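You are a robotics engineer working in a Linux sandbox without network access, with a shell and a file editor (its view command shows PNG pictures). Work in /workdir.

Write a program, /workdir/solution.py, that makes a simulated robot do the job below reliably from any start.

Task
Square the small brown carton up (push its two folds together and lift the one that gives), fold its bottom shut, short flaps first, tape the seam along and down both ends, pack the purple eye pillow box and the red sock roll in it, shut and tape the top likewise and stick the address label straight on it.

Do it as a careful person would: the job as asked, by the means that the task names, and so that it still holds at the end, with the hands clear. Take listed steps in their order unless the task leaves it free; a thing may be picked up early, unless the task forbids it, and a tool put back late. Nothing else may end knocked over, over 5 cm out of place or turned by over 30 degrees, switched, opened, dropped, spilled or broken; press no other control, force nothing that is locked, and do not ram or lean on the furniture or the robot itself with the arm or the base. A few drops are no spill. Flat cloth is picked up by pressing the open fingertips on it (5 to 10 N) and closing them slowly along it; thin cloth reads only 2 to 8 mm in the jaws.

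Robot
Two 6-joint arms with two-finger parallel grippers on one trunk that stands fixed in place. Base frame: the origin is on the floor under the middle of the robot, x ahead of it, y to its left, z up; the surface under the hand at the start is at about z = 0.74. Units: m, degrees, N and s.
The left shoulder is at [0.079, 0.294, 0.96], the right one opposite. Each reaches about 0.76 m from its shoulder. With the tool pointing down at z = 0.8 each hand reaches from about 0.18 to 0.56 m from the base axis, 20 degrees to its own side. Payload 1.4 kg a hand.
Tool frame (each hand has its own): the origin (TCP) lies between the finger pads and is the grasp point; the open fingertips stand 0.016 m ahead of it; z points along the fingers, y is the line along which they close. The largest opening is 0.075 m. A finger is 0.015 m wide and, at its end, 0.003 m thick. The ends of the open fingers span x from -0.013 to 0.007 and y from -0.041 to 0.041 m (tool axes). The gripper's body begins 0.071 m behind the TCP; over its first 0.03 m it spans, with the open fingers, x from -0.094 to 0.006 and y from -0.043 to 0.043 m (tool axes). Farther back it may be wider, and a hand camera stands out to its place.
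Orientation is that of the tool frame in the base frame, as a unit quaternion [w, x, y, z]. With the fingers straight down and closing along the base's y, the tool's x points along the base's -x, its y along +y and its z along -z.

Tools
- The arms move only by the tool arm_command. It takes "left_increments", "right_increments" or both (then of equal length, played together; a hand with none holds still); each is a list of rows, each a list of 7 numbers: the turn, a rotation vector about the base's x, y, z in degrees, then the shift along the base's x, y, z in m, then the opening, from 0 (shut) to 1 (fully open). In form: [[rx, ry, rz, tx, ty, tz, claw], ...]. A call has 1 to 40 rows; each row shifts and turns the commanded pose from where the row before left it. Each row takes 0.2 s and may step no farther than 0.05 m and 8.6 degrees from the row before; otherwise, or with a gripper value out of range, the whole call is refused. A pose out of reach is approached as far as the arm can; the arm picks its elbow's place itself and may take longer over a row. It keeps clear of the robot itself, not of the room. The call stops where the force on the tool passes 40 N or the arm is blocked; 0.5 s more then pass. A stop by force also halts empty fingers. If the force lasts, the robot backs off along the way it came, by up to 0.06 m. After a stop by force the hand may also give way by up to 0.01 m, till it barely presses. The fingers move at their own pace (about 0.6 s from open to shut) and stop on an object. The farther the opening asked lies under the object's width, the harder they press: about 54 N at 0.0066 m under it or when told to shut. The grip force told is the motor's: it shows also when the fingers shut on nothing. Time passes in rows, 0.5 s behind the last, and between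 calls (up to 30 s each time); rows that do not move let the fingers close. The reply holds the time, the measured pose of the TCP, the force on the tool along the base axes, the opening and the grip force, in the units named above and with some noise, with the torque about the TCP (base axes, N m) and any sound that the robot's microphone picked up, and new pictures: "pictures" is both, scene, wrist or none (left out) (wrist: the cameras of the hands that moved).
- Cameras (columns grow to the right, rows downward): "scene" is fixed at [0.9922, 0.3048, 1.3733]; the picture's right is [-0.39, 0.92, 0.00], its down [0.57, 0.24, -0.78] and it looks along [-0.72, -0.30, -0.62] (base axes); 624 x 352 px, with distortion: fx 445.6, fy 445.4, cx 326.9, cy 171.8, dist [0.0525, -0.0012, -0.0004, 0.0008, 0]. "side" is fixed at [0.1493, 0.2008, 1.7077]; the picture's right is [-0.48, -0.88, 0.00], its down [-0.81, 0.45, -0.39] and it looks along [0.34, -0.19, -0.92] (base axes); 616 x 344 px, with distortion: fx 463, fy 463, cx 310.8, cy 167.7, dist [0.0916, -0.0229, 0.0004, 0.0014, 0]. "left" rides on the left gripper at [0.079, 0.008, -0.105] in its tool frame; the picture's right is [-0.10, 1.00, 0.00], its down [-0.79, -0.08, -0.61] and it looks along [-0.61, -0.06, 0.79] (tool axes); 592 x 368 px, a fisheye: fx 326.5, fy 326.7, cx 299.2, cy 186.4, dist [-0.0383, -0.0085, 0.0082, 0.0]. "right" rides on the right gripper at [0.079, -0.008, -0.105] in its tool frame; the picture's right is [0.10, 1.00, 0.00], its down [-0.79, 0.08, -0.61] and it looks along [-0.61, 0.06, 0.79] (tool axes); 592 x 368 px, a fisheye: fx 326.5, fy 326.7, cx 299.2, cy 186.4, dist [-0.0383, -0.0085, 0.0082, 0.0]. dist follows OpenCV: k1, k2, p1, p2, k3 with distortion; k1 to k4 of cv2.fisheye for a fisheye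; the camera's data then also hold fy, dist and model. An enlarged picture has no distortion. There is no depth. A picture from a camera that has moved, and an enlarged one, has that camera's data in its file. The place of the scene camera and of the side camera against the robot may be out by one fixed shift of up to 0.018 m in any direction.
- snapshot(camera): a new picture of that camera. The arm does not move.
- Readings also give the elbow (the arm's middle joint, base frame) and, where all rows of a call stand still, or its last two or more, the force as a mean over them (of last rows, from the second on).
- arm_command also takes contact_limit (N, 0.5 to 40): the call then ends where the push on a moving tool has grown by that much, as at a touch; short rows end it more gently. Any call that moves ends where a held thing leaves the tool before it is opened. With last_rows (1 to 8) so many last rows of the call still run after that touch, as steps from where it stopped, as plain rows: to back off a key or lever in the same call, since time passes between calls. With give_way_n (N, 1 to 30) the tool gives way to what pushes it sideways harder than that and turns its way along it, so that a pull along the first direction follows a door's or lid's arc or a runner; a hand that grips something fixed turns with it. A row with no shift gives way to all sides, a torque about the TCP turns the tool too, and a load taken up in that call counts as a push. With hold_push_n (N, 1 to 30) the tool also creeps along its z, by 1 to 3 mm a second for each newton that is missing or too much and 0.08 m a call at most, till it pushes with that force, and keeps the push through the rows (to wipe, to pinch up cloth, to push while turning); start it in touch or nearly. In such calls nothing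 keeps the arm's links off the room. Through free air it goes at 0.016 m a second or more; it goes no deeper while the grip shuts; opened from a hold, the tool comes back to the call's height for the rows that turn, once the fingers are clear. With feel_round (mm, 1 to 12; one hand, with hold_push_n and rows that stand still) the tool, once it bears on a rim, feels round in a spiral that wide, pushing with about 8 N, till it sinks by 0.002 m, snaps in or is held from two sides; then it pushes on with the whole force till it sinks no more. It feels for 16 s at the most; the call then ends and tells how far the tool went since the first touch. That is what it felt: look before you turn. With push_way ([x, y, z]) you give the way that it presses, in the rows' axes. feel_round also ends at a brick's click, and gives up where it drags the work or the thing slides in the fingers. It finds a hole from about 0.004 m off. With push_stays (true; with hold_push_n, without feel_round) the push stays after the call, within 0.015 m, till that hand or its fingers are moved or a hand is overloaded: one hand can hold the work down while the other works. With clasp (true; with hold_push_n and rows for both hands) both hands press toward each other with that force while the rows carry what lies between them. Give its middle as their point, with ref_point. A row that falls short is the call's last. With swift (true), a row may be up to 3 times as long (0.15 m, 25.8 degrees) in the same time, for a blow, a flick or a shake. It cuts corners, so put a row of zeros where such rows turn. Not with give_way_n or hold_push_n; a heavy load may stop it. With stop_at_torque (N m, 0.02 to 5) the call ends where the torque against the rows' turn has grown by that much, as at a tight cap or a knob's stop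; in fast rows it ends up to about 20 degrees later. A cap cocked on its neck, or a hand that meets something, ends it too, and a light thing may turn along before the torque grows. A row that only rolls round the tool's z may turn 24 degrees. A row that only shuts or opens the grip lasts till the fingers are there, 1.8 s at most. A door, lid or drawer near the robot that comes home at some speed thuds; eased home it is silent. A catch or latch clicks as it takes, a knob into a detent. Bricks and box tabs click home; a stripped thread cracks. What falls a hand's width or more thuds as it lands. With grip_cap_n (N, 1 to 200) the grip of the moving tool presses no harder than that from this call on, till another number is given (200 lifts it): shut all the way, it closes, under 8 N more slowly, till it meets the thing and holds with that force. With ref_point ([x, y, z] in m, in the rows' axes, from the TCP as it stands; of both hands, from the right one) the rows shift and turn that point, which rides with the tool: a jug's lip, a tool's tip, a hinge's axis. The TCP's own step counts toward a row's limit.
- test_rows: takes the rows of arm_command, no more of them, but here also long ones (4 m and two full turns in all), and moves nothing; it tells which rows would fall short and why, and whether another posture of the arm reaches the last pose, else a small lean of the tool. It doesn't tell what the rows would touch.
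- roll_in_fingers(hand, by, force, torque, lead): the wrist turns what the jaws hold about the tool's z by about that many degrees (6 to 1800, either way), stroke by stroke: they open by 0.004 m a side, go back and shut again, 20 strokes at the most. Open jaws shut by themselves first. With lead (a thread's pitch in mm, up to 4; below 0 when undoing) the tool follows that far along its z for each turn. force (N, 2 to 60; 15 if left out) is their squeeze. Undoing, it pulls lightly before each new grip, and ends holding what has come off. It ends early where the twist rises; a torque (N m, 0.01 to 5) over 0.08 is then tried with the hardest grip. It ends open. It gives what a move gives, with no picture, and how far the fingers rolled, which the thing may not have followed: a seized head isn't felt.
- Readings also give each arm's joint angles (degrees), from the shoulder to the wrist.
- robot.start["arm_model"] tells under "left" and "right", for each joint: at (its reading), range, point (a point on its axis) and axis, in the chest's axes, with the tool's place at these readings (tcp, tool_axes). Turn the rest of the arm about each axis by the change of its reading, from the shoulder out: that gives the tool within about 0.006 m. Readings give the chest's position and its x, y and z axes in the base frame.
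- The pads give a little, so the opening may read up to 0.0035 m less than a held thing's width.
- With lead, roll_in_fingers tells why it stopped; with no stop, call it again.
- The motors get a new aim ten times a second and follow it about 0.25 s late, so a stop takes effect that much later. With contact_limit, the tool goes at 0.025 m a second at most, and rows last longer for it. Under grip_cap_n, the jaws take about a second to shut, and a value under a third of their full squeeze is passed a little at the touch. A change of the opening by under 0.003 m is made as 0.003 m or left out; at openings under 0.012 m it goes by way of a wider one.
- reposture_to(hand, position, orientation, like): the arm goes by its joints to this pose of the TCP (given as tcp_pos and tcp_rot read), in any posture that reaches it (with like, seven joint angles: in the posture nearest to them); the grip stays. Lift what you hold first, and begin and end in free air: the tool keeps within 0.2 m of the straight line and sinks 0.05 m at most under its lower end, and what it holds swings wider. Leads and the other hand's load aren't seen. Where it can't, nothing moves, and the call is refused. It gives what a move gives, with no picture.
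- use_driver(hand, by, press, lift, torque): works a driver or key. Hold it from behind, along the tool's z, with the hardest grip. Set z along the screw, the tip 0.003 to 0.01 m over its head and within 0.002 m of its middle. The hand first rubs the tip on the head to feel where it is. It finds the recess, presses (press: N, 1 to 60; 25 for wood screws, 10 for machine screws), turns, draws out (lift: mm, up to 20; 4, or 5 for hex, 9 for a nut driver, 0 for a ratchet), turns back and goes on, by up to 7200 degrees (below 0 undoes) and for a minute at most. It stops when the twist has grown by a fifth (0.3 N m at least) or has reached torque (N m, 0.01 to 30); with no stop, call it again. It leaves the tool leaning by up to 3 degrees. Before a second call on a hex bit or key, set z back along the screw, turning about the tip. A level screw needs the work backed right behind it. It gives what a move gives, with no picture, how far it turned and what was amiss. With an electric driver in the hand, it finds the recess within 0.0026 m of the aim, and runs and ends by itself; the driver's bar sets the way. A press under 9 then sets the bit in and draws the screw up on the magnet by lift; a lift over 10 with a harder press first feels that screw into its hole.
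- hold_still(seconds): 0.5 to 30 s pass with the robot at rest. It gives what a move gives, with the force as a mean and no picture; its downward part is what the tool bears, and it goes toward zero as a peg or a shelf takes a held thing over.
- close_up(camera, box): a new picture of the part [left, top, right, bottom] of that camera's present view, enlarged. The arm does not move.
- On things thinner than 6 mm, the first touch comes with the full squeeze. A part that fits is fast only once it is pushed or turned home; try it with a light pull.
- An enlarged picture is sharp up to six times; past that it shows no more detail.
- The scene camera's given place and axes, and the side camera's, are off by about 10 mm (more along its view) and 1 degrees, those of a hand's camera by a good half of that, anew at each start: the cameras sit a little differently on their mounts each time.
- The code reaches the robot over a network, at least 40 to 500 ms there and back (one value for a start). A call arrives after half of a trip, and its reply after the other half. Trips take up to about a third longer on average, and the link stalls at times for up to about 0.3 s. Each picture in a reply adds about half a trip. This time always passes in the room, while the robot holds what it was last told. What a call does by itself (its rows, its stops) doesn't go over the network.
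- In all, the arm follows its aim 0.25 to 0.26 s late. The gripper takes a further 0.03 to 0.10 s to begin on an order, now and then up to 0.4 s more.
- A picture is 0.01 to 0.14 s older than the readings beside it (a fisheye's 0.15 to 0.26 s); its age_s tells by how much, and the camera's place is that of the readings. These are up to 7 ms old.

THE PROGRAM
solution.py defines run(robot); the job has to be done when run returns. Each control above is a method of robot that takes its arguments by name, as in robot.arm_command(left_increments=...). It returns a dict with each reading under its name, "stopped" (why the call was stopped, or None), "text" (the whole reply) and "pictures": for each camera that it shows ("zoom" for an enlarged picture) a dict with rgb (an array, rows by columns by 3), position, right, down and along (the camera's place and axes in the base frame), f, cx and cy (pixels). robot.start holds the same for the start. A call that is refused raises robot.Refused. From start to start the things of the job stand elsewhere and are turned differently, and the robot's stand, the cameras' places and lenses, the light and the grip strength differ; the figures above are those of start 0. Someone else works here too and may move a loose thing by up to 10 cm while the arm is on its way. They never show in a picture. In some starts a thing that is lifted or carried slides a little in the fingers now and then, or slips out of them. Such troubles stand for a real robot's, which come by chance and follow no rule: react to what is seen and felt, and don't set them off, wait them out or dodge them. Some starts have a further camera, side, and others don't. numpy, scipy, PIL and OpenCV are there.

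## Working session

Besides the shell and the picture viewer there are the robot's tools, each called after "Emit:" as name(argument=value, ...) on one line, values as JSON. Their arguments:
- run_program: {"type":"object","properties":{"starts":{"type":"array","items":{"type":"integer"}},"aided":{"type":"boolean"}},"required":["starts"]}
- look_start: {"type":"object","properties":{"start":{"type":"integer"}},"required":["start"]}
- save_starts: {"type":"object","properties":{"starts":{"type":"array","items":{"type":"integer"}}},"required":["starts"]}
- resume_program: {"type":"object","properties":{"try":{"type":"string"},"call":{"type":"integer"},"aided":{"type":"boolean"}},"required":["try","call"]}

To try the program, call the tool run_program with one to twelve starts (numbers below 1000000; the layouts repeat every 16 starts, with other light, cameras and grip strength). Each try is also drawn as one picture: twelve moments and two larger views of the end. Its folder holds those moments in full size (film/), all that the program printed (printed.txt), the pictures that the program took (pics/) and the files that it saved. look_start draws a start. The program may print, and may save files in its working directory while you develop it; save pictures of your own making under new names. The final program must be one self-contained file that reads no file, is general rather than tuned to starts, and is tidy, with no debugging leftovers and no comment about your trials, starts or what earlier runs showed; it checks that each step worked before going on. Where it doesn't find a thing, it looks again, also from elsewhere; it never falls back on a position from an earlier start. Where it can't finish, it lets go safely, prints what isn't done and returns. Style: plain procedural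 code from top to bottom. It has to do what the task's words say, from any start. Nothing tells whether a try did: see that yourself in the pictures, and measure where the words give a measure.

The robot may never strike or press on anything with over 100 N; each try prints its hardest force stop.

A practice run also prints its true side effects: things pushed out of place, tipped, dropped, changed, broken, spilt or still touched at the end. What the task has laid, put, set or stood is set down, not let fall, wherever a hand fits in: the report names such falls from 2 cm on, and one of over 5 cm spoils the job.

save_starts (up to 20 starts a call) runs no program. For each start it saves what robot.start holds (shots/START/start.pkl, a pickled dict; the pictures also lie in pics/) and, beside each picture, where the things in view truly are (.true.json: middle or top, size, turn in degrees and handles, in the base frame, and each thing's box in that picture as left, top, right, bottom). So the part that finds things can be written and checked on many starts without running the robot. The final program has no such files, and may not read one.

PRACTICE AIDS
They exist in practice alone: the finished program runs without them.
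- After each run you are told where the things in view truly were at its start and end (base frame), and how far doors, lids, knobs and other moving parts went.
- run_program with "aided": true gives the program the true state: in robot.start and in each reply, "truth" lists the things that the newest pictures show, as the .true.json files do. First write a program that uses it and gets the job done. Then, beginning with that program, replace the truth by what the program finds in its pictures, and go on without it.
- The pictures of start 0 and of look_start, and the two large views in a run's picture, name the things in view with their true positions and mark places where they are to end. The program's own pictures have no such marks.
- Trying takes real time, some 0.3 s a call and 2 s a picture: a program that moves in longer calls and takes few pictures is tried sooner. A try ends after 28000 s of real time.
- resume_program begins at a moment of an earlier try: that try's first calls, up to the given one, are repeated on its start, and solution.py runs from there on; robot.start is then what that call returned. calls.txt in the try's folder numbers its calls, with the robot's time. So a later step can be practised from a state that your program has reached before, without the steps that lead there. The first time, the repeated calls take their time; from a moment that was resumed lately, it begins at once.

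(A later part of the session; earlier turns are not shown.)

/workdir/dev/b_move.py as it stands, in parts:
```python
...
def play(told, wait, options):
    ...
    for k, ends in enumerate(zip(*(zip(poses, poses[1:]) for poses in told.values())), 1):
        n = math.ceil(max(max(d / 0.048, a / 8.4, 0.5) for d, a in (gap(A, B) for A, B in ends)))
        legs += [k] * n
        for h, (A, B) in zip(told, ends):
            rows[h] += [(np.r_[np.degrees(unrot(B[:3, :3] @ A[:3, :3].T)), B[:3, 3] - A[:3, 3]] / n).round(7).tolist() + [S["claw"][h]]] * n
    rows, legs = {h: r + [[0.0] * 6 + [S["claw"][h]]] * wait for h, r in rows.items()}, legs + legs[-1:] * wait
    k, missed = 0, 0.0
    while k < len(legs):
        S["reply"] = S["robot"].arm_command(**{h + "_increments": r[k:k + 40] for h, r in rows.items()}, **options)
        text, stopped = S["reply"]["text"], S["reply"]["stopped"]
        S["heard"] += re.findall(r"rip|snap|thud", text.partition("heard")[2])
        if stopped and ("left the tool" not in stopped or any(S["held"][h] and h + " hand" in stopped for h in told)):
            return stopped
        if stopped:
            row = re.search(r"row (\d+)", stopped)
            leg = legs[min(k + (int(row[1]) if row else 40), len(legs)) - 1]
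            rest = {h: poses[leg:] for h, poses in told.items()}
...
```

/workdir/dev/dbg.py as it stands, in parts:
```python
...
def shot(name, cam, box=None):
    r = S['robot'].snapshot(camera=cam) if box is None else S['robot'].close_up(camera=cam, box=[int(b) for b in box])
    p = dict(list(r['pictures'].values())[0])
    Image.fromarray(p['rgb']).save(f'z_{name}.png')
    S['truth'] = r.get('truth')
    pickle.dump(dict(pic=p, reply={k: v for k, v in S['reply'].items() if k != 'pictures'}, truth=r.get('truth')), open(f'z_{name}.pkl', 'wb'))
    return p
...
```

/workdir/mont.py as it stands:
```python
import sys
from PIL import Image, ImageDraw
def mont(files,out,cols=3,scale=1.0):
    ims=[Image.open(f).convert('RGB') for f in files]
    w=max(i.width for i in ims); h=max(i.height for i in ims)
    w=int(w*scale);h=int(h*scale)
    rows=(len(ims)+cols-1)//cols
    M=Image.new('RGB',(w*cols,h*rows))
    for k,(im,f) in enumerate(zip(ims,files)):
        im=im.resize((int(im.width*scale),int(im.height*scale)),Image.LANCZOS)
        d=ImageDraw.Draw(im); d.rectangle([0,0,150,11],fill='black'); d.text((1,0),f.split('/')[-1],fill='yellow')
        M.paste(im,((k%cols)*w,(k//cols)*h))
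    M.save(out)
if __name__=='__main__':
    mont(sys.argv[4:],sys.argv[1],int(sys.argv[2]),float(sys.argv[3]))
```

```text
truly, at the start (base frame, m): small brown carton middle [0.404, 0.049, 0.742], turned -76.0 degrees; purple eye pillow box middle [0.333, 0.251, 0.758], turned 46.0 degrees; small brown carton inside top [0.361, 0.038, 0.818], turned -76.0 degrees; red sock roll middle [0.473, -0.276, 0.76], turned -69.0 degrees; address label middle [0.453, 0.282, 0.815], turned -86.0 degrees; small brown carton back bottom flap middle [0.353, -0.118, 0.751], turned to 0.0 degrees (shut 90.0, open 0.0); small brown carton front bottom flap middle [0.318, 0.028, 0.742], turned to 0.0 degrees (shut 90.0, open 0.0); small brown carton left bottom flap middle [0.313, 0.063, 0.748], turned to 0.0 degrees (shut 90.0, open 0.0); small brown carton left wall middle [0.396, 0.083, 0.748], turned to 2.0 degrees (shut 90.0, open 0.0); small brown carton back wall middle [0.44, -0.097, 0.751], turned to 178.0 degrees (shut 90.0, open 0.0); small brown carton left top flap middle [0.478, 0.103, 0.748], turned to 0.0 degrees (shut 90.0, open 0.0); label feeder middle [0.479, 0.283, 0.777], turned -86.0 degrees; small brown carton front top flap middle [0.49, 0.07, 0.742], turned to 0.0 degrees (shut 90.0, open 0.0); small brown carton back top flap middle [0.526, -0.076, 0.751], turned to 0.0 degrees (shut 90.0, open 0.0)
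truly, at the end (base frame, m): small brown carton middle [0.475, -0.081, 0.792], turned -47.0 degrees; red sock roll middle [0.467, -0.138, 0.767], turned -131.0 degrees; address label middle [0.397, -0.158, 0.846], turned -138.0 degrees; small brown carton back wall middle [0.367, -0.191, 0.792], turned to 92.6 degrees (shut 90.0, open 0.0); small brown carton back top flap middle [0.395, -0.165, 0.843], turned to 90.2 degrees (shut 90.0, open 0.0); label feeder middle [0.478, 0.283, 0.777], turned -86.0 degrees; small brown carton right top flap middle [0.47, -0.191, 0.839], turned to 89.9 degrees (shut 90.0, open 0.0); small brown carton right wall middle [0.497, -0.218, 0.792], turned to 87.4 degrees (shut 90.0, open 0.0); small brown carton back bottom flap middle [0.395, -0.165, 0.742], turned to 90.0 degrees (shut 90.0, open 0.0); red tape gun middle [0.53, -0.412, 0.769], turned 3.0 degrees; small brown carton left top flap middle [0.372, -0.081, 0.839], turned to 89.9 degrees (shut 90.0, open 0.0); small brown carton front top flap middle [0.447, -0.107, 0.843], turned to 90.2 degrees (shut 90.0, open 0.0); small brown carton left wall middle [0.345, -0.054, 0.792], turned to 87.4 degrees (shut 90.0, open 0.0); small brown carton left bottom flap middle [0.372, -0.081, 0.745], turned to 89.7 degrees (shut 90.0, open 0.0); small brown carton front bottom flap middle [0.447, -0.107, 0.742], turned to 90.0 degrees (shut 90.0, open 0.0)
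truly, parts that move: small brown carton back bottom flap turns from 90 (shut) to 0 (open) degrees: 0 at the start, -1.5 to 90.3 on the way, 90 at the end; small brown carton front bottom flap turns from 90 (shut) to 0 (open) degrees: 0 at the start, -0.2 to 90.4 on the way, 90 at the end; small brown carton left bottom flap turns from 90 (shut) to 0 (open) degrees: 0 at the start, 0 to 155.1 on the way, 89.7 at the end; small brown carton left wall turns from 90 (shut) to 0 (open) degrees: 2 at the start, 2 to 135 on the way, 87.4 at the end; small brown carton back wall turns from 90 (shut) to 0 (open) degrees: 178 at the start, 45 to 178 on the way, 92.6 at the end; small brown carton left top flap turns from 90 (shut) to 0 (open) degrees: 0 at the start, 0 to 150.7 on the way, 89.9 at the end; small brown carton front top flap turns from 90 (shut) to 0 (open) degrees: 0 at the start, -0.1 to 90.3 on the way, 90.2 at the end; small brown carton back top flap turns from 90 (shut) to 0 (open) degrees: 0 at the start, -3.5 to 90.3 on the way, 90.2 at the end

start 221: the program ran to its end; ended at 1203 s after 767 calls; force stops 0; side effects: none; picture: runs/134_start221/film.png
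truly, at the start (base frame, m): small brown carton middle [0.394, 0.036, 0.742], turned -70.0 degrees; purple eye pillow box middle [0.306, 0.255, 0.758], turned 169.0 degrees; small brown carton inside top [0.352, 0.02, 0.818], turned -70.0 degrees; red sock roll middle [0.455, -0.309, 0.76], turned -52.0 degrees; address label middle [0.481, 0.314, 0.815], turned -119.0 degrees; small brown carton front bottom flap middle [0.311, 0.005, 0.742], turned to 0.0 degrees (shut 90.0, open 0.0); small brown carton left bottom flap middle [0.302, 0.039, 0.748], turned to 0.0 degrees (shut 90.0, open 0.0); small brown carton back bottom flap middle [0.363, -0.136, 0.751], turned to 0.0 degrees (shut 90.0, open 0.0); small brown carton left wall middle [0.382, 0.069, 0.748], turned to 2.0 degrees (shut 90.0, open 0.0); small brown carton back wall middle [0.446, -0.105, 0.751], turned to 178.0 degrees (shut 90.0, open 0.0); small brown carton left top flap middle [0.462, 0.098, 0.748], turned to 0.0 degrees (shut 90.0, open 0.0); small brown carton front top flap middle [0.477, 0.067, 0.742], turned to 0.0 degrees (shut 90.0, open 0.0); label feeder middle [0.504, 0.301, 0.777], turned -119.0 degrees; small brown carton back top flap middle [0.529, -0.074, 0.751], turned to 0.0 degrees (shut 90.0, open 0.0)
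truly, at the end (base frame, m): small brown carton middle [0.469, -0.085, 0.792], turned -46.0 degrees; purple eye pillow box middle [0.412, -0.187, 0.765], turned 46.0 degrees; red sock roll middle [0.46, -0.142, 0.767], turned -133.0 degrees; address label middle [0.393, -0.16, 0.845], turned -135.0 degrees; small brown carton back wall middle [0.363, -0.196, 0.792], turned to 92.5 degrees (shut 90.0, open 0.0); small brown carton back top flap middle [0.391, -0.169, 0.843], turned to 90.2 degrees (shut 90.0, open 0.0); small brown carton right top flap middle [0.466, -0.194, 0.839], turned to 89.9 degrees (shut 90.0, open 0.0); label feeder middle [0.504, 0.301, 0.777], turned -119.0 degrees; small brown carton right wall middle [0.494, -0.221, 0.792], turned to 87.5 degrees (shut 90.0, open 0.0); small brown carton left top flap middle [0.366, -0.086, 0.839], turned to 89.9 degrees (shut 90.0, open 0.0); small brown carton back bottom flap middle [0.391, -0.169, 0.742], turned to 90.0 degrees (shut 90.0, open 0.0); small brown carton front top flap middle [0.442, -0.111, 0.843], turned to 90.2 degrees (shut 90.0, open 0.0); red tape gun middle [0.547, -0.454, 0.769], turned 6.0 degrees; small brown carton left wall middle [0.338, -0.06, 0.792], turned to 87.5 degrees (shut 90.0, open 0.0); small brown carton left bottom flap middle [0.366, -0.086, 0.745], turned to 89.7 degrees (shut 90.0, open 0.0); small brown carton front bottom flap middle [0.442, -0.111, 0.742], turned to 90.0 degrees (shut 90.0, open 0.0)
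truly, parts that move: small brown carton front bottom flap turns from 90 (shut) to 0 (open) degrees: 0 at the start, 0 to 90.3 on the way, 90 at the end; small brown carton left bottom flap turns from 90 (shut) to 0 (open) degrees: 0 at the start, 0 to 154.3 on the way, 89.7 at the end; small brown carton back bottom flap turns from 90 (shut) to 0 (open) degrees: 0 at the start, -0.1 to 90.3 on the way, 90 at the end; small brown carton left wall turns from 90 (shut) to 0 (open) degrees: 2 at the start, 2 to 135 on the way, 87.5 at the end; small brown carton back wall turns from 90 (shut) to 0 (open) degrees: 178 at the start, 45 to 178 on the way, 92.5 at the end; small brown carton left top flap turns from 90 (shut) to 0 (open) degrees: 0 at the start, 0 to 151.7 on the way, 89.9 at the end; small brown carton front top flap turns from 90 (shut) to 0 (open) degrees: 0 at the start, -0.4 to 90.3 on the way, 90.2 at the end; small brown carton back top flap turns from 90 (shut) to 0 (open) degrees: 0 at the start, -3.3 to 90.3 on the way, 90.2 at the end

start 222: the program ran to its end; ended at 1214 s after 818 calls; force stops 0; side effects: none; picture: runs/134_start222/film.png
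truly, at the start (base frame, m): small brown carton middle [0.402, 0.162, 0.742], turned -96.0 degrees; purple eye pillow box middle [0.423, 0.459, 0.758], turned 153.0 degrees; small brown carton inside top [0.357, 0.167, 0.818], turned -96.0 degrees; red sock roll middle [0.412, -0.161, 0.76], turned 87.0 degrees; address label middle [0.56, 0.48, 0.815], turned -79.0 degrees; small brown carton back bottom flap middle [0.297, 0.022, 0.751], turned to 0.0 degrees (shut 90.0, open 0.0); small brown carton back wall middle [0.386, 0.013, 0.751], turned to 178.0 degrees (shut 90.0, open 0.0); small brown carton front bottom flap middle [0.313, 0.172, 0.742], turned to 0.0 degrees (shut 90.0, open 0.0); small brown carton left bottom flap middle [0.321, 0.206, 0.748], turned to 0.0 degrees (shut 90.0, open 0.0); small brown carton back top flap middle [0.474, 0.004, 0.751], turned to 0.0 degrees (shut 90.0, open 0.0); small brown carton left wall middle [0.405, 0.197, 0.748], turned to 2.0 degrees (shut 90.0, open 0.0); small brown carton front top flap middle [0.49, 0.153, 0.742], turned to 0.0 degrees (shut 90.0, open 0.0); small brown carton left top flap middle [0.49, 0.188, 0.748], turned to 0.0 degrees (shut 90.0, open 0.0); label feeder middle [0.586, 0.485, 0.777], turned -79.0 degrees
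truly, at the end (base frame, m): small brown carton middle [0.475, -0.094, 0.792], turned -50.0 degrees; purple eye pillow box middle [0.405, -0.186, 0.765], turned 43.0 degrees; small brown carton inside top [0.416, -0.143, 0.748], turned -50.0 degrees; red sock roll middle [0.462, -0.148, 0.767], turned 42.0 degrees; address label middle [0.388, -0.175, 0.845], turned -140.0 degrees; small brown carton back wall middle [0.361, -0.197, 0.792], turned to 92.5 degrees (shut 90.0, open 0.0); small brown carton back top flap middle [0.39, -0.173, 0.843], turned to 90.2 degrees (shut 90.0, open 0.0); small brown carton right top flap middle [0.464, -0.203, 0.839], turned to 89.9 degrees (shut 90.0, open 0.0); small brown carton right wall middle [0.489, -0.232, 0.792], turned to 87.5 degrees (shut 90.0, open 0.0); small brown carton back bottom flap middle [0.39, -0.173, 0.742], turned to 90.0 degrees (shut 90.0, open 0.0); small brown carton left top flap middle [0.372, -0.088, 0.839], turned to 89.9 degrees (shut 90.0, open 0.0); small brown carton front top flap middle [0.445, -0.119, 0.843], turned to 90.2 degrees (shut 90.0, open 0.0); red tape gun middle [0.535, -0.308, 0.769], turned 18.0 degrees; small brown carton left wall middle [0.346, -0.06, 0.792], turned to 87.5 degrees (shut 90.0, open 0.0); label feeder middle [0.586, 0.485, 0.777], turned -79.0 degrees; small brown carton left bottom flap middle [0.372, -0.088, 0.745], turned to 89.7 degrees (shut 90.0, open 0.0)
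truly, parts that move: small brown carton back bottom flap turns from 90 (shut) to 0 (open) degrees: 0 at the start, -2.8 to 90.3 on the way, 90 at the end; small brown carton back wall turns from 90 (shut) to 0 (open) degrees: 178 at the start, 45 to 178 on the way, 92.5 at the end; small brown carton front bottom flap turns from 90 (shut) to 0 (open) degrees: 0 at the start, -2.3 to 90.4 on the way, 90 at the end; small brown carton left bottom flap turns from 90 (shut) to 0 (open) degrees: 0 at the start, 0 to 154.1 on the way, 89.7 at the end; small brown carton back top flap turns from 90 (shut) to 0 (open) degrees: 0 at the start, -1.2 to 90.3 on the way, 90.2 at the end; small brown carton left wall turns from 90 (shut) to 0 (open) degrees: 2 at the start, 2 to 135 on the way, 87.5 at the end; small brown carton front top flap turns from 90 (shut) to 0 (open) degrees: 0 at the start, -1.9 to 90.3 on the way, 90.2 at the end; small brown carton left top flap turns from 90 (shut) to 0 (open) degrees: 0 at the start, 0 to 150.2 on the way, 89.9 at the end

start 223: the program ran to its end; ended at 1599 s after 877 calls; force stops 1, the hardest at 40 N; side effects: none; picture: runs/134_start223/film.png
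truly, at the start (base frame, m): small brown carton middle [0.319, 0.038, 0.742], turned -80.0 degrees; purple eye pillow box middle [0.306, 0.277, 0.758], turned 47.0 degrees; small brown carton inside top [0.275, 0.03, 0.818], turned -80.0 degrees; red sock roll middle [0.427, -0.248, 0.76], turned -85.0 degrees; address label middle [0.463, 0.344, 0.815], turned -108.0 degrees; small brown carton back wall middle [0.345, -0.11, 0.751], turned to 178.0 degrees (shut 90.0, open 0.0); small brown carton back bottom flap middle [0.258, -0.126, 0.751], turned to 0.0 degrees (shut 90.0, open 0.0); small brown carton back top flap middle [0.433, -0.094, 0.751], turned to 0.0 degrees (shut 90.0, open 0.0); small brown carton right top flap middle [0.435, -0.129, 0.744], turned to -0.0 degrees (shut 90.0, open 0.0); small brown carton front bottom flap middle [0.231, 0.022, 0.742], turned to 0.0 degrees (shut 90.0, open 0.0); small brown carton left wall middle [0.312, 0.072, 0.748], turned to 2.0 degrees (shut 90.0, open 0.0); small brown carton front top flap middle [0.406, 0.054, 0.742], turned to 0.0 degrees (shut 90.0, open 0.0); small brown carton left bottom flap middle [0.229, 0.057, 0.748], turned to 0.0 degrees (shut 90.0, open 0.0); small brown carton left top flap middle [0.396, 0.088, 0.748], turned to 0.0 degrees (shut 90.0, open 0.0); label feeder middle [0.488, 0.336, 0.777], turned -108.0 degrees; carton leaflet middle [0.662, -0.049, 0.873], turned -90.0 degrees
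truly, at the end (base frame, m): small brown carton middle [0.475, -0.072, 0.792], turned -45.0 degrees; purple eye pillow box middle [0.42, -0.175, 0.765], turned 46.0 degrees; red sock roll middle [0.464, -0.122, 0.767], turned 55.0 degrees; address label middle [0.407, -0.155, 0.845], turned -135.0 degrees; small brown carton back wall middle [0.37, -0.185, 0.792], turned to 92.4 degrees (shut 90.0, open 0.0); small brown carton back top flap middle [0.397, -0.158, 0.843], turned to 90.2 degrees (shut 90.0, open 0.0); red tape gun middle [0.459, -0.424, 0.769], turned 13.0 degrees; label feeder middle [0.488, 0.336, 0.777], turned -108.0 degrees; small brown carton right top flap middle [0.473, -0.182, 0.839], turned to 89.9 degrees (shut 90.0, open 0.0); small brown carton right wall middle [0.501, -0.208, 0.792], turned to 87.6 degrees (shut 90.0, open 0.0); small brown carton back bottom flap middle [0.397, -0.158, 0.742], turned to 90.0 degrees (shut 90.0, open 0.0); small brown carton left top flap middle [0.372, -0.075, 0.839], turned to 89.9 degrees (shut 90.0, open 0.0); small brown carton front top flap middle [0.448, -0.099, 0.843], turned to 90.2 degrees (shut 90.0, open 0.0); small brown carton left wall middle [0.344, -0.049, 0.792], turned to 87.6 degrees (shut 90.0, open 0.0); small brown carton left bottom flap middle [0.372, -0.075, 0.745], turned to 89.7 degrees (shut 90.0, open 0.0); small brown carton front bottom flap middle [0.448, -0.099, 0.742], turned to 90.0 degrees (shut 90.0, open 0.0)
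truly, parts that move: small brown carton back wall turns from 90 (shut) to 0 (open) degrees: 178 at the start, 45 to 178 on the way, 92.4 at the end; small brown carton back bottom flap turns from 90 (shut) to 0 (open) degrees: 0 at the start, -1.8 to 90.3 on the way, 90 at the end; small brown carton back top flap turns from 90 (shut) to 0 (open) degrees: 0 at the start, -1.4 to 90.3 on the way, 90.2 at the end; small brown carton right top flap turns from 90 (shut) to 0 (open) degrees: -0 at the start, -0.1 to 125.9 on the way, 89.9 at the end; small brown carton front bottom flap turns from 90 (shut) to 0 (open) degrees: 0 at the start, -3.4 to 90.3 on the way, 90 at the end; small brown carton left wall turns from 90 (shut) to 0 (open) degrees: 2 at the start, 2 to 135 on the way, 87.6 at the end; small brown carton front top flap turns from 90 (shut) to 0 (open) degrees: 0 at the start, -3 to 90.3 on the way, 90.2 at the end; small brown carton left bottom flap turns from 90 (shut) to 0 (open) degrees: 0 at the start, 0 to 150.6 on the way, 89.7 at the end
```

```bash
cd /workdir; cmp solution.py final_134.py && echo same
for d in runs/134_start*; do echo "$d: $(cat $d/printed.txt) reposture=$(grep -c reposture $d/calls.txt)"; done; python3 proof.py 134 208 209 210 211; python3 proof.py 134 212 213 214 215; python3 proof.py 134 218 221 222 223; grep -n reposture runs/134_start223/calls.txt
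```

```text
same
runs/134_start208:  reposture=0
runs/134_start209:  reposture=0
runs/134_start210:  reposture=0
runs/134_start211:  reposture=0
runs/134_start212:  reposture=0
runs/134_start213:  reposture=0
runs/134_start214:  reposture=0
runs/134_start215:  reposture=0
runs/134_start218:  reposture=0
runs/134_start221:  reposture=0
runs/134_start222:  reposture=0
runs/134_start223:  reposture=2
208 [423, 766] 822
209 [402, 748] 803
210 [418, 771] 832
211 [412, 781] 841
212 [377, 722] 778
213 [436, 790] 846
214 [396, 752] 808
215 [400, 769] 830
218 [412, 797] 851
221 [393, 738] 795
222 [424, 785] 841
223 [439, 855] 908
214:214 429.5 s reposture_to
216:216 434.1 s reposture_to
```

View /tmp/proof_208.png

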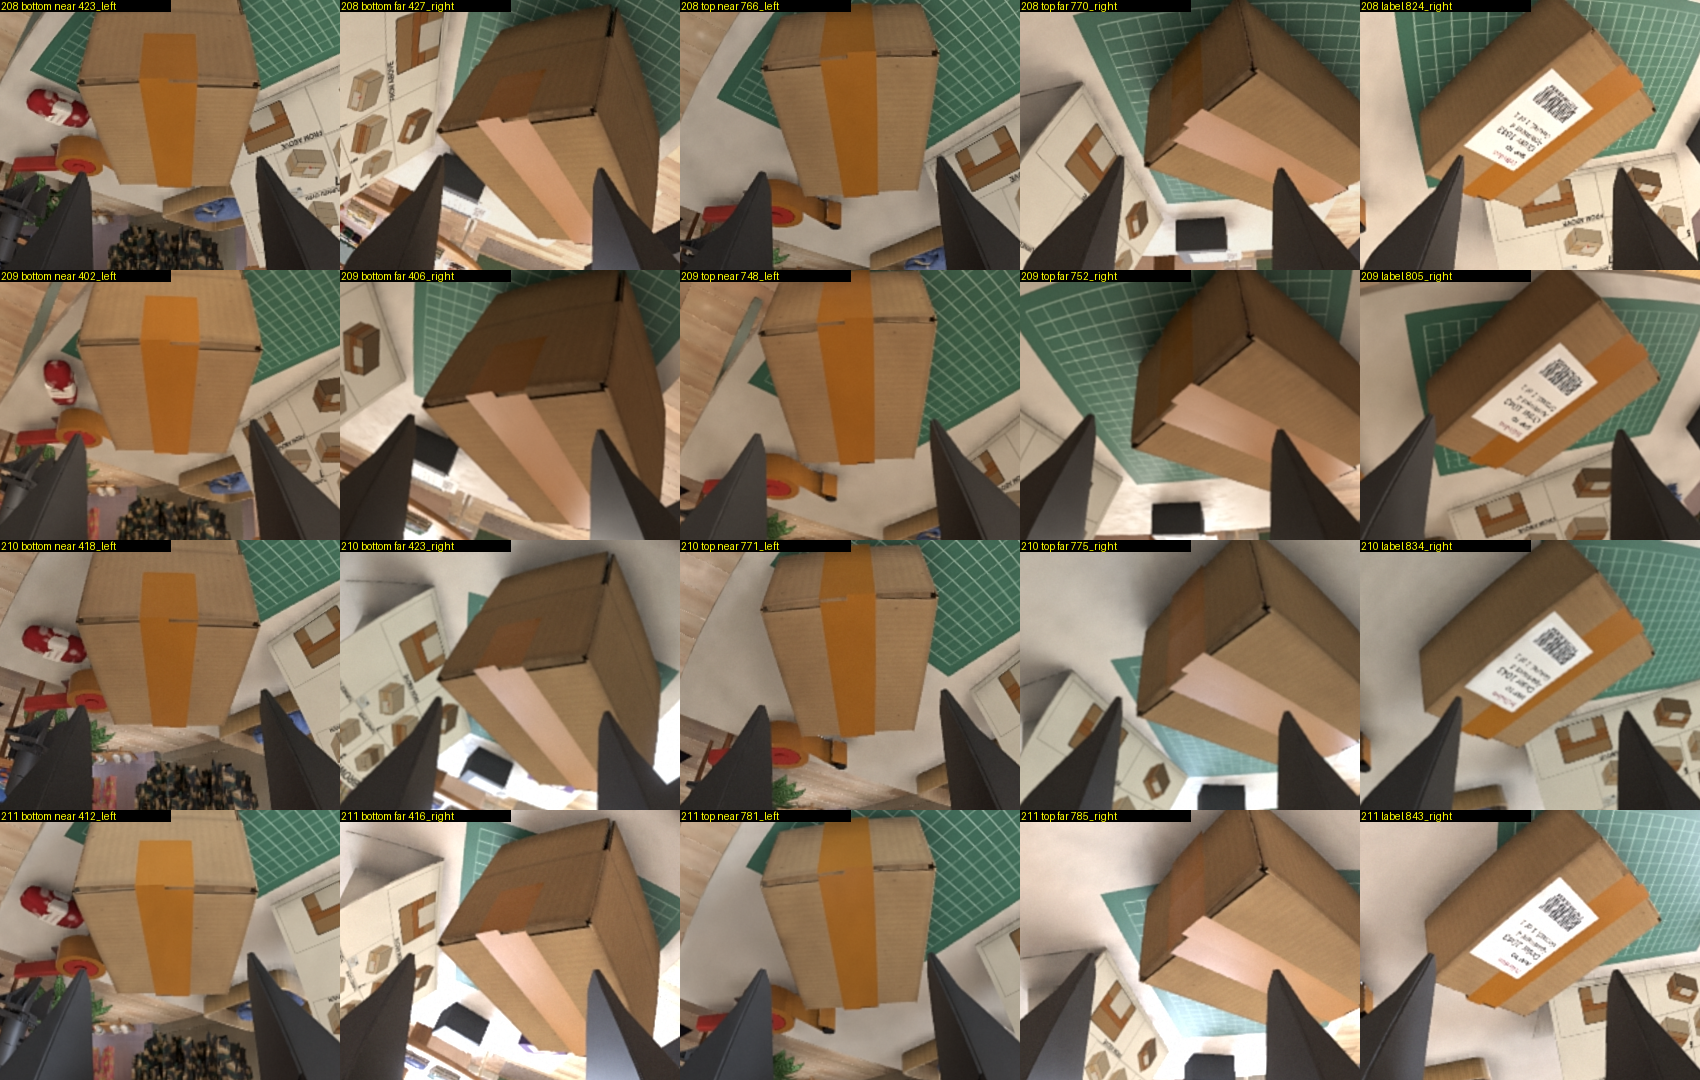

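View /tmp/proof_212.png

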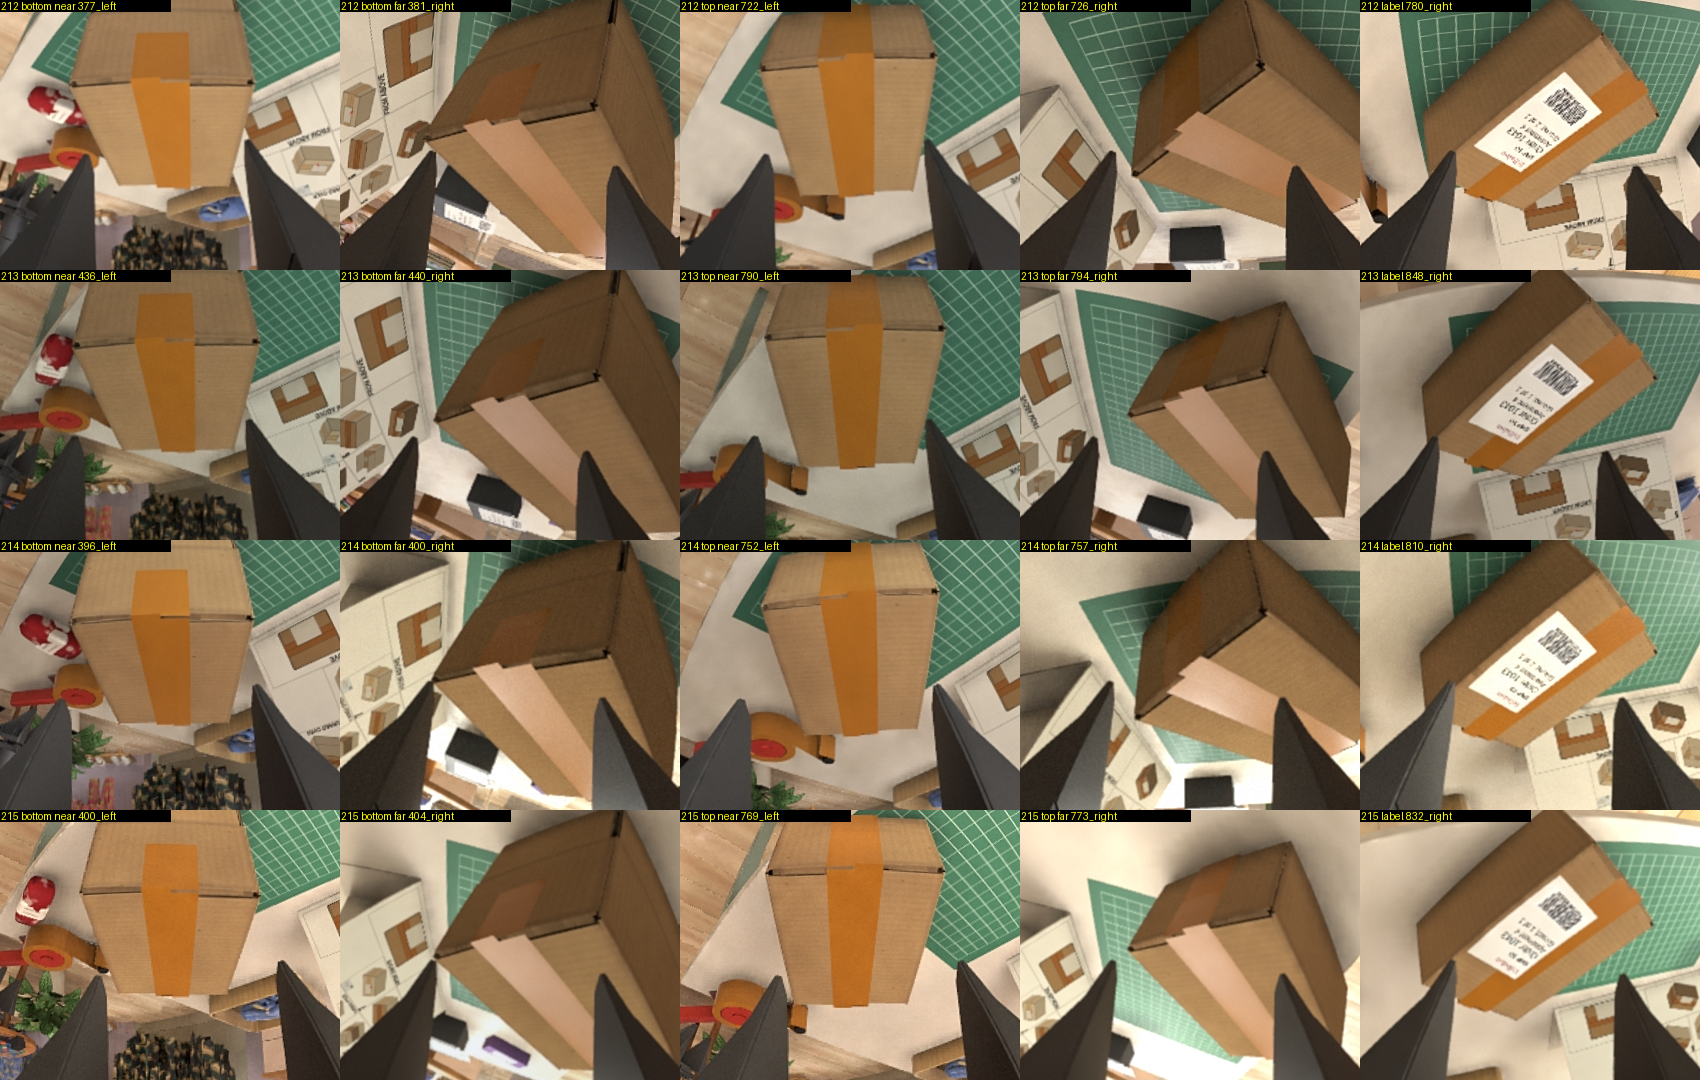

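View /tmp/proof_218.png

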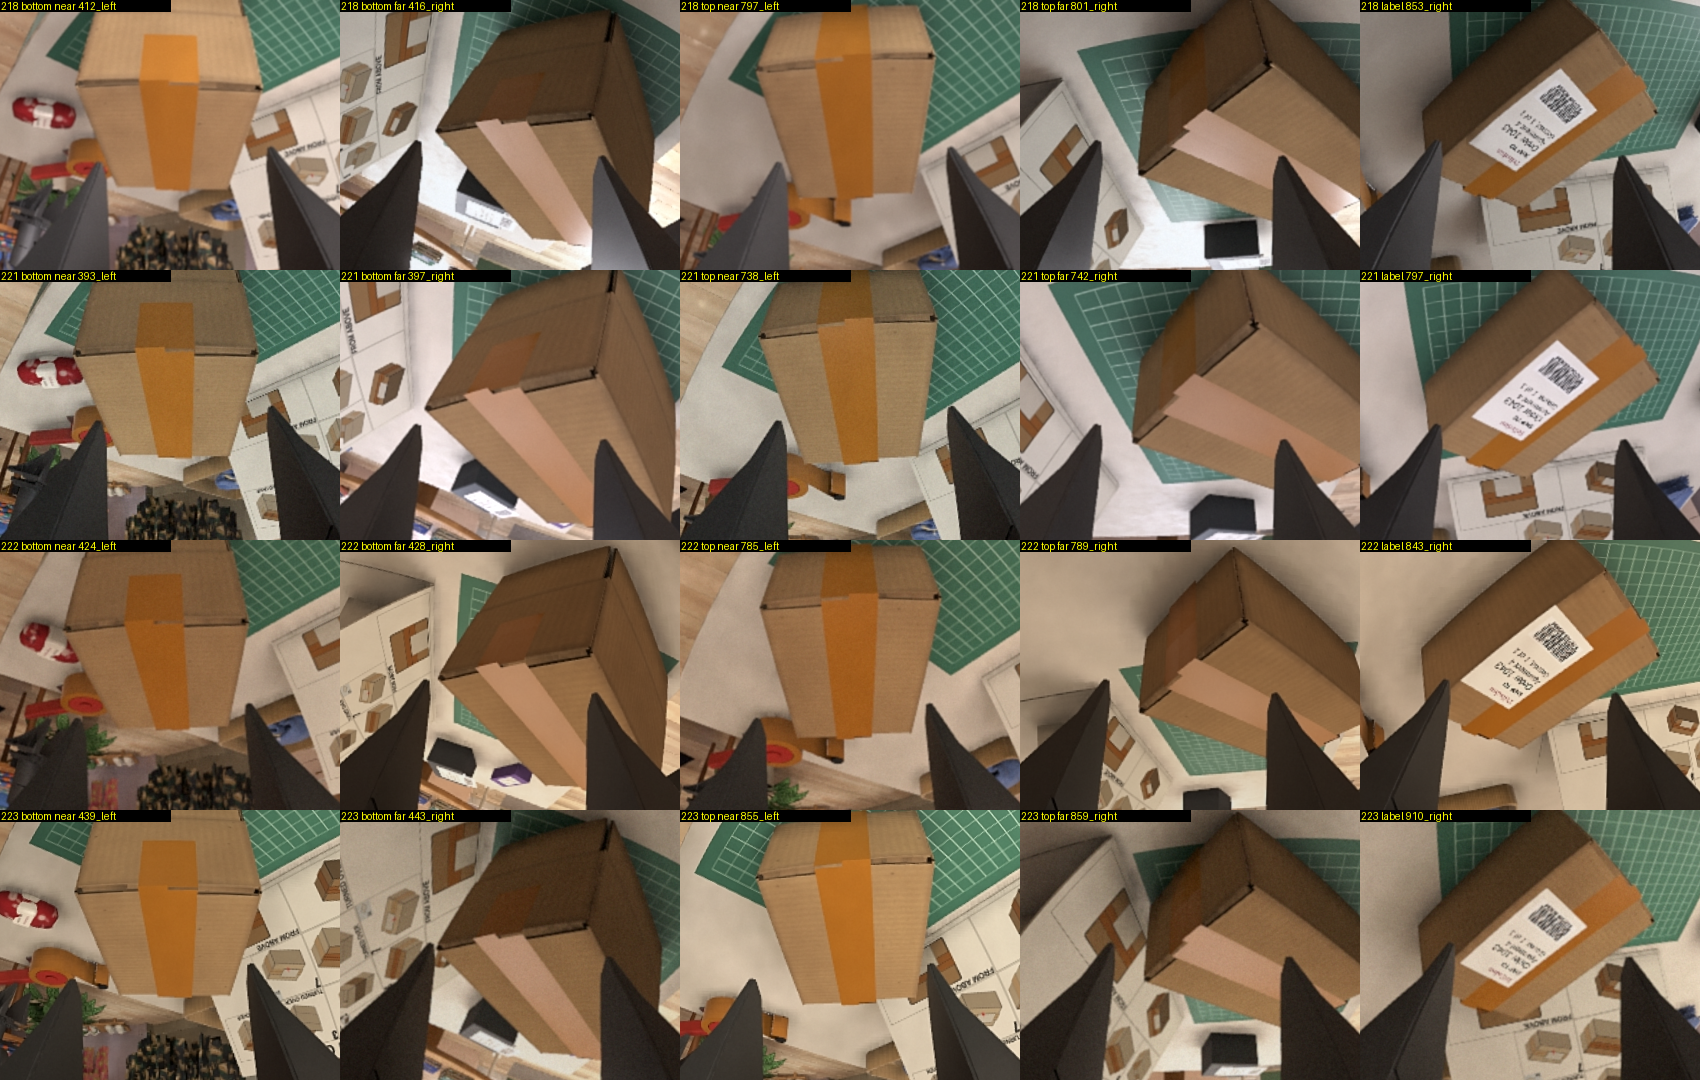

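```bash
cd /workdir; sed -n '185,225p' runs/134_start223/calls.txt | sed 's/arm_command/a/; s/snapshot/SNAP/' | tr '\n' ';'; echo; for s in 223 218 213; do echo "# $s"; ls runs/134_start$s/pics/*.png | sed 's/.*\///; s/.png//; s/_left/l/; s/_right/r/' | tr '\n' ' '; echo; done; ls runs/134_start223/film
```

```text
185 385.4 s a;186 386.6 s a;187 387.8 s a;188 389.1 s a;189 390.3 s a;190 391.5 s a;191 392.9 s a;192 394.2 s a;193 395.7 s a;194 397.3 s a;195 398.6 s a;196 400.2 s a;197 401.4 s a;198 402.9 s a;199 404.4 s a;200 405.8 s a;201 407.3 s a;202 408.7 s a;203 410.3 s a;204 411.7 s a;205 413.5 s a;206 414.8 s a;207 416.2 s a;208 417.6 s a;209 419.1 s a;210 420.5 s a;211 422.0 s a;212 423.4 s a;213 428.4 s a;214 429.5 s reposture_to;215 433.0 s a;216 434.1 s reposture_to;217 437.4 s a;218 437.7 s SNAP;219 440.4 s a;220 440.8 s SNAP;221 442.8 s a;222 443.1 s SNAP;223 444.8 s a;224 452.9 s a;225 457.0 s a;
# 223
000l 000r 000_scene 000_side 003l 004r 009l 011l 014l 017l 019l 022l 024l 029r 031r 034r 036r 039r 042r 046r 049l 051l 054r 056r 059r 061r 064r 069r 082r 085r 087r 091r 100l 102r 124l 126r 153l 156r 158r 179l 182r 184r 197l 199r 202r 205l 207r 209r 254l 256r 259r 288l 290r 292r 331l 333r 335r 338l 340r 342r 359r 361r 363r 368r 372r 439l 441r 443r 466l 468r 485l 487r 498l 500r 502l 504r 521l 523r 526l 528l 530l 535l 540l 554l 556l 558r 561r 563r 565r 568r 573r 586l 588l 590r 592r 621l 623r 625r 675l 677r 679r 682l 684r 686r 707l 710r 724r 727r 729r 732r 736r 753l 755r 757r 760l 762r 764r 778r 780r 782r 785r 790r 855l 857r 859r 861l 863r 866l 869l 872l 877l 908l 910r 912r 914r 918r 920r 926r 936r 
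# 218
000l 000r 000_scene 000_side 003l 004r 009l 012l 014l 016l 019l 022l 024l 029r 031r 034r 037r 039r 042r 044r 047l 049l 052r 054r 057r 059r 061r 067r 081r 084r 086r 090r 102l 104l 107l 110l 123l 125r 144l 147r 174l 177r 179r 201l 204r 206r 220l 222r 225r 228l 230r 232r 261l 263r 265r 306l 308r 310r 313l 315r 317r 332r 335r 337r 339r 346r 412l 414r 416r 439l 441r 459l 461r 473l 475r 477l 479r 483l 487l 489l 492l 505l 509l 511l 515l 519l 533l 535l 537r 540r 542r 544r 547r 549r 551r 553r 555r 559r 573l 575l 577r 579r 610l 612r 614r 670l 672r 674r 677l 679r 681r 702l 704r 717r 721r 723r 725r 730r 797l 799r 801r 803l 805r 808l 811l 814l 819l 851l 853r 855r 857r 860r 862r 868r 870r 873r 883r 
# 213
000l 000r 000_scene 000_side 003l 004r 009l 011l 014l 017l 019l 022l 024l 029r 031r 034r 037r 039r 042r 044r 047l 049l 052r 054r 057r 060r 063r 066r 079r 082r 084r 087r 098l 100l 103l 107l 121l 123r 143l 146r 172l 174r 176r 198l 200r 202r 215l 217r 219r 222l 224r 226r 259l 261r 263r 303l 305r 307r 310l 313r 315r 335l 337r 352r 356r 358r 363r 370r 436l 438r 440r 463l 465r 485l 487r 499l 501r 503l 505r 508l 510l 512l 514l 519l 533l 535l 537r 540r 543r 545r 548r 553r 566l 568l 570r 572r 603l 605r 607r 660l 662r 664r 667l 669r 671r 695l 697r 709r 714r 716r 721r 728r 790l 792r 794r 796l 798r 802l 806l 810l 814l 846l 848r 850r 852r 856r 858r 860r 870r 
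00_0s.png
01_43s.png
02_115s.png
03_169s.png
04_265s.png
05_378s.png
06_579s.png
07_794s.png
08_982s.png
09_1147s.png
10_1417s.png
11_1599s.png
```

```bash
cd /workdir && a=runs/134_start223/pics; python3 mont.py /tmp/m.png 4 0.7 $a/205_left.png $a/207_right.png $a/254_left.png $a/256_right.png $a/498_left.png $a/502_left.png $a/521_left.png $a/736_right.png $a/753_left.png $a/760_left.png runs/134_start213/pics/566_left.png runs/134_start218/pics/573_left.png; cat dev/g_flaps.py | sed -n 1,125p
```

```text
# ---------------------------------------------------------------- folding flaps

def upper_end():
    return int(S["carton"]["T"][2, 2] > 0)


def crease(k):
    """The frame of an upper flap's crease: x along it, y into the carton, z up."""
    F = carton_slabs(S["carton"]["T"], S["carton"]["skew"], np.zeros(8))[4 + k][0]
    inward = F[:3, 1] * np.sign((S["carton"]["T"][:3, 3] - F[:3, 3]) @ F[:3, 1])
    return pose(np.column_stack([np.cross(inward, F[:3, 2]), inward, F[:3, 2]]), apply(F, (0, 0, -FLAP / 2)))


def on_flap(angle, out, along, over):
    """A point over a flap's outer face, in its crease's frame."""
    return turn(EX, -angle) @ vec(along, -BOARD / 2 - over, out)


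def flap_pair(short):
    """The upper short or long flaps, by the hand that each is nearer to."""
    pair = sorted((4 * upper_end() + int(short) + n for n in (0, 2)), key=lambda k: crease(k)[1, 3])
    return dict(right=pair[0], left=pair[1])


def scene_with(ks, angle):
    flaps = np.array(S["carton"]["flaps"], float)
    flaps[list(ks)] = angle
    return carton_slabs(S["carton"]["T"], S["carton"]["skew"], flaps)


def shell_room(T, claw, slabs):
    """How far the hand, but for its fingers' ends, keeps from the slabs."""
    shell = hand_balls(0.075 * claw)
    shell = shell[shell[:, 2] < -0.015]
    return room(np.c_[apply(T, shell[:, :3]), shell[:, 3]], slabs)


def best_pair(options, stages):
    """Of each hand's (rating, way), the two ways that are best together and keep the arms apart at these stages."""
    found = {hand: sorted(o, key=lambda f: -f[0])[:40] for hand, o in options.items()}
    balls = {hand: [[arm_at(hand, way(s)[0]) for s in stages] for _, way in found[hand]] for hand in SIGN}
    best = (-0.3, None)
    for (i, (a, left)), (j, (b, right)) in itertools.product(enumerate(found["left"]), enumerate(found["right"])):
        if min(a, b) + 0.1 * (a + b) > best[0]:
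            between_arms = min(apart(p, q) for p, q in zip(balls["left"][i], balls["right"][j]))
            best = max(best, (min(a, b, between_arms / 0.025) + 0.1 * (a + b), dict(left=left, right=right)), key=lambda o: o[0])
    print("  rated", round(best[0], 2))  # dev
    if best[1] is None:
        raise Trouble("the hands cannot reach the flaps")
    return best[1]


def short_ways(hand, k, last):
    """Ways for the open hand to fold a short flap with one finger and then squeeze it towards its wall."""
    C, ways, angles = crease(k), [], (0, 45, 90, max(last, 120))
    others = [slab for n, slab in enumerate(S["things"]["carton"]) if n in (0, 2) or n >= 4 and n % 2 == 0]
    for roll, along, lean, first, final in itertools.product((1, -1), np.arange(-0.045, 0.046, 0.015), range(-30, 31, 10), (-15, 0, 20, 40), (0, 12)):
        def way(angle, over=0.0, how=(roll, along, lean, first, final)):
            roll, along, lean, first, final = how
            p = on_flap(angle, 0.05, along, over + 0.002)
            R = turn(EX, np.interp(angle, (0, 110), (first, final))) @ turn(EY, lean) @ aim(-EZ, roll * EX)
            width = min(0.075, p[1] + 0.003 + over + max(0, 130 - angle) * 0.0008)
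            return C @ at_tip(R, p, (0, -roll * (width / 2 + 0.0015), 0.014)), width / 0.075
        if min(joints(hand, way(*stage)[0])[1] for stage in ((0, 0.022), (angles[-1], 0), (60, 0.02))) > 5:
            free = min(shell_room(*way(a), others) for a in angles[2:])
            if free > -0.004:
                rating = min(ease(hand, [way(a)[0] for a in angles], ("carton", "arm")), (free + 0.005) / 0.01)
                ways.append((rating - abs(first) / 300 - abs(lean) / 300 - final / 60, way))
    return ways


def long_ways(hand, k, pair, along):
    """Ways for the fingers to fold a long flap, touching it at this place along the seam.

    They are shut, but for the right hand's at the bottom: it folds with one finger, and the other ends behind the wall.
    """
    C, ways, angles = crease(k), [], (0, 30, 60, 90)
    along *= C[:3, 0] @ seam()[:3, 0]
    scenes = [scene_with(pair.values(), a) for a in angles]
    astride = hand == "right" and not upper_end()
    radii = (0.055, 0.052, 0.044) if upper_end() else (0.058, 0.058, 0.056) if astride else (0.055, 0.05, 0.04)
    for roll, lean, first in itertools.product(range(0, 360, 180 if astride else 30), range(-45, 46, 15), (10, 25, 40, 55)):
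        def way(angle, over=0.0, claw=float(astride), how=(roll, lean, first)):
            roll, lean, first = how
            last = (25 if astride else 12, np.clip(lean, -18, 18)) if upper_end() or astride else (first - np.clip(first - 20, 0, 20), lean)
            R = turn(EX, np.interp(angle, (0, 90), (first, last[0]))) @ turn(EY, np.interp(angle, (30, 90), (lean, last[1])))
            finger = TIP - 0.0375 * claw * math.cos(math.radians(roll)) * EY
            touch = on_flap(angle, np.interp(angle, (0, 50, 90), radii), along, over + 0.004)
            return C @ at_tip(R @ turn(EZ, roll) @ aim(-EZ, EX), touch, finger), claw
        if min(joints(hand, way(*stage)[0])[1] for stage in ((0, 0.02), (90, 0), (40, 0.02))) > 6:
            free = min(shell_room(*way(a), scene) for a, scene in zip(angles, scenes))
            if free > 0.001:
                ways.append((min(ease(hand, [way(a)[0] for a in angles], ("carton", "arm")), free / 0.012) - abs(lean) / 200, way))
    return ways


def hold_way(folding):
    """A way for the right hand to come down astride its long flap, one finger on a short flap and one behind the wall."""
    F, best = seam(), (-0.3, None)
    left = np.vstack([arm_at("left", folding(a)[0]) for a in (0, 45, 90)])
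    for roll, lean, ahead in itertools.product((1, -1), (2, 6, 10, 14), (5, 0, -5)):
        def way(rise, slack=0.0, how=(roll, lean, ahead)):
            R = turn(EX, -how[1]) @ aim(-EZ, how[0] * EX) @ turn(EY, -how[2])
            inner = vec(-0.055, WIDTH / 2 + BOARD - 0.044 - slack, rise - 0.011)
            return F @ at_tip(R, inner, vec(0, how[0] * (0.0225 + slack), 0.016)), (0.045 + 2 * slack) / 0.075
        rating = min(ease("right", [way(rise)[0] for rise in (0, 0.104)], ("carton", "arm")),
                     apart(left, arm_at("right", way(0)[0])) / 0.025, 0.7)
        best = max(best, (rating - lean / 100 + (ahead - 5) / 50, way), key=lambda b: b[0])
    print("  rated hold", round(best[0], 2))  # dev
    if best[1] is None:
        raise Trouble("the right hand cannot hold the carton")
    return best[1]


def follow(ways, stages, gain=0.9, **options):
    """Leads the hands through stages of their ways, with the aims running ahead by what the soft joints trail."""
    for stage in stages:
        aims = {h: way(*np.atleast_1d(stage)) for h, way in ways.items()}
        mend(ways, gain)
        move({h: a[0] for h, a in aims.items()}, {h: a[1] for h, a in aims.items()}, step=0.008, **options)


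def come_to(ways, *stage):
```

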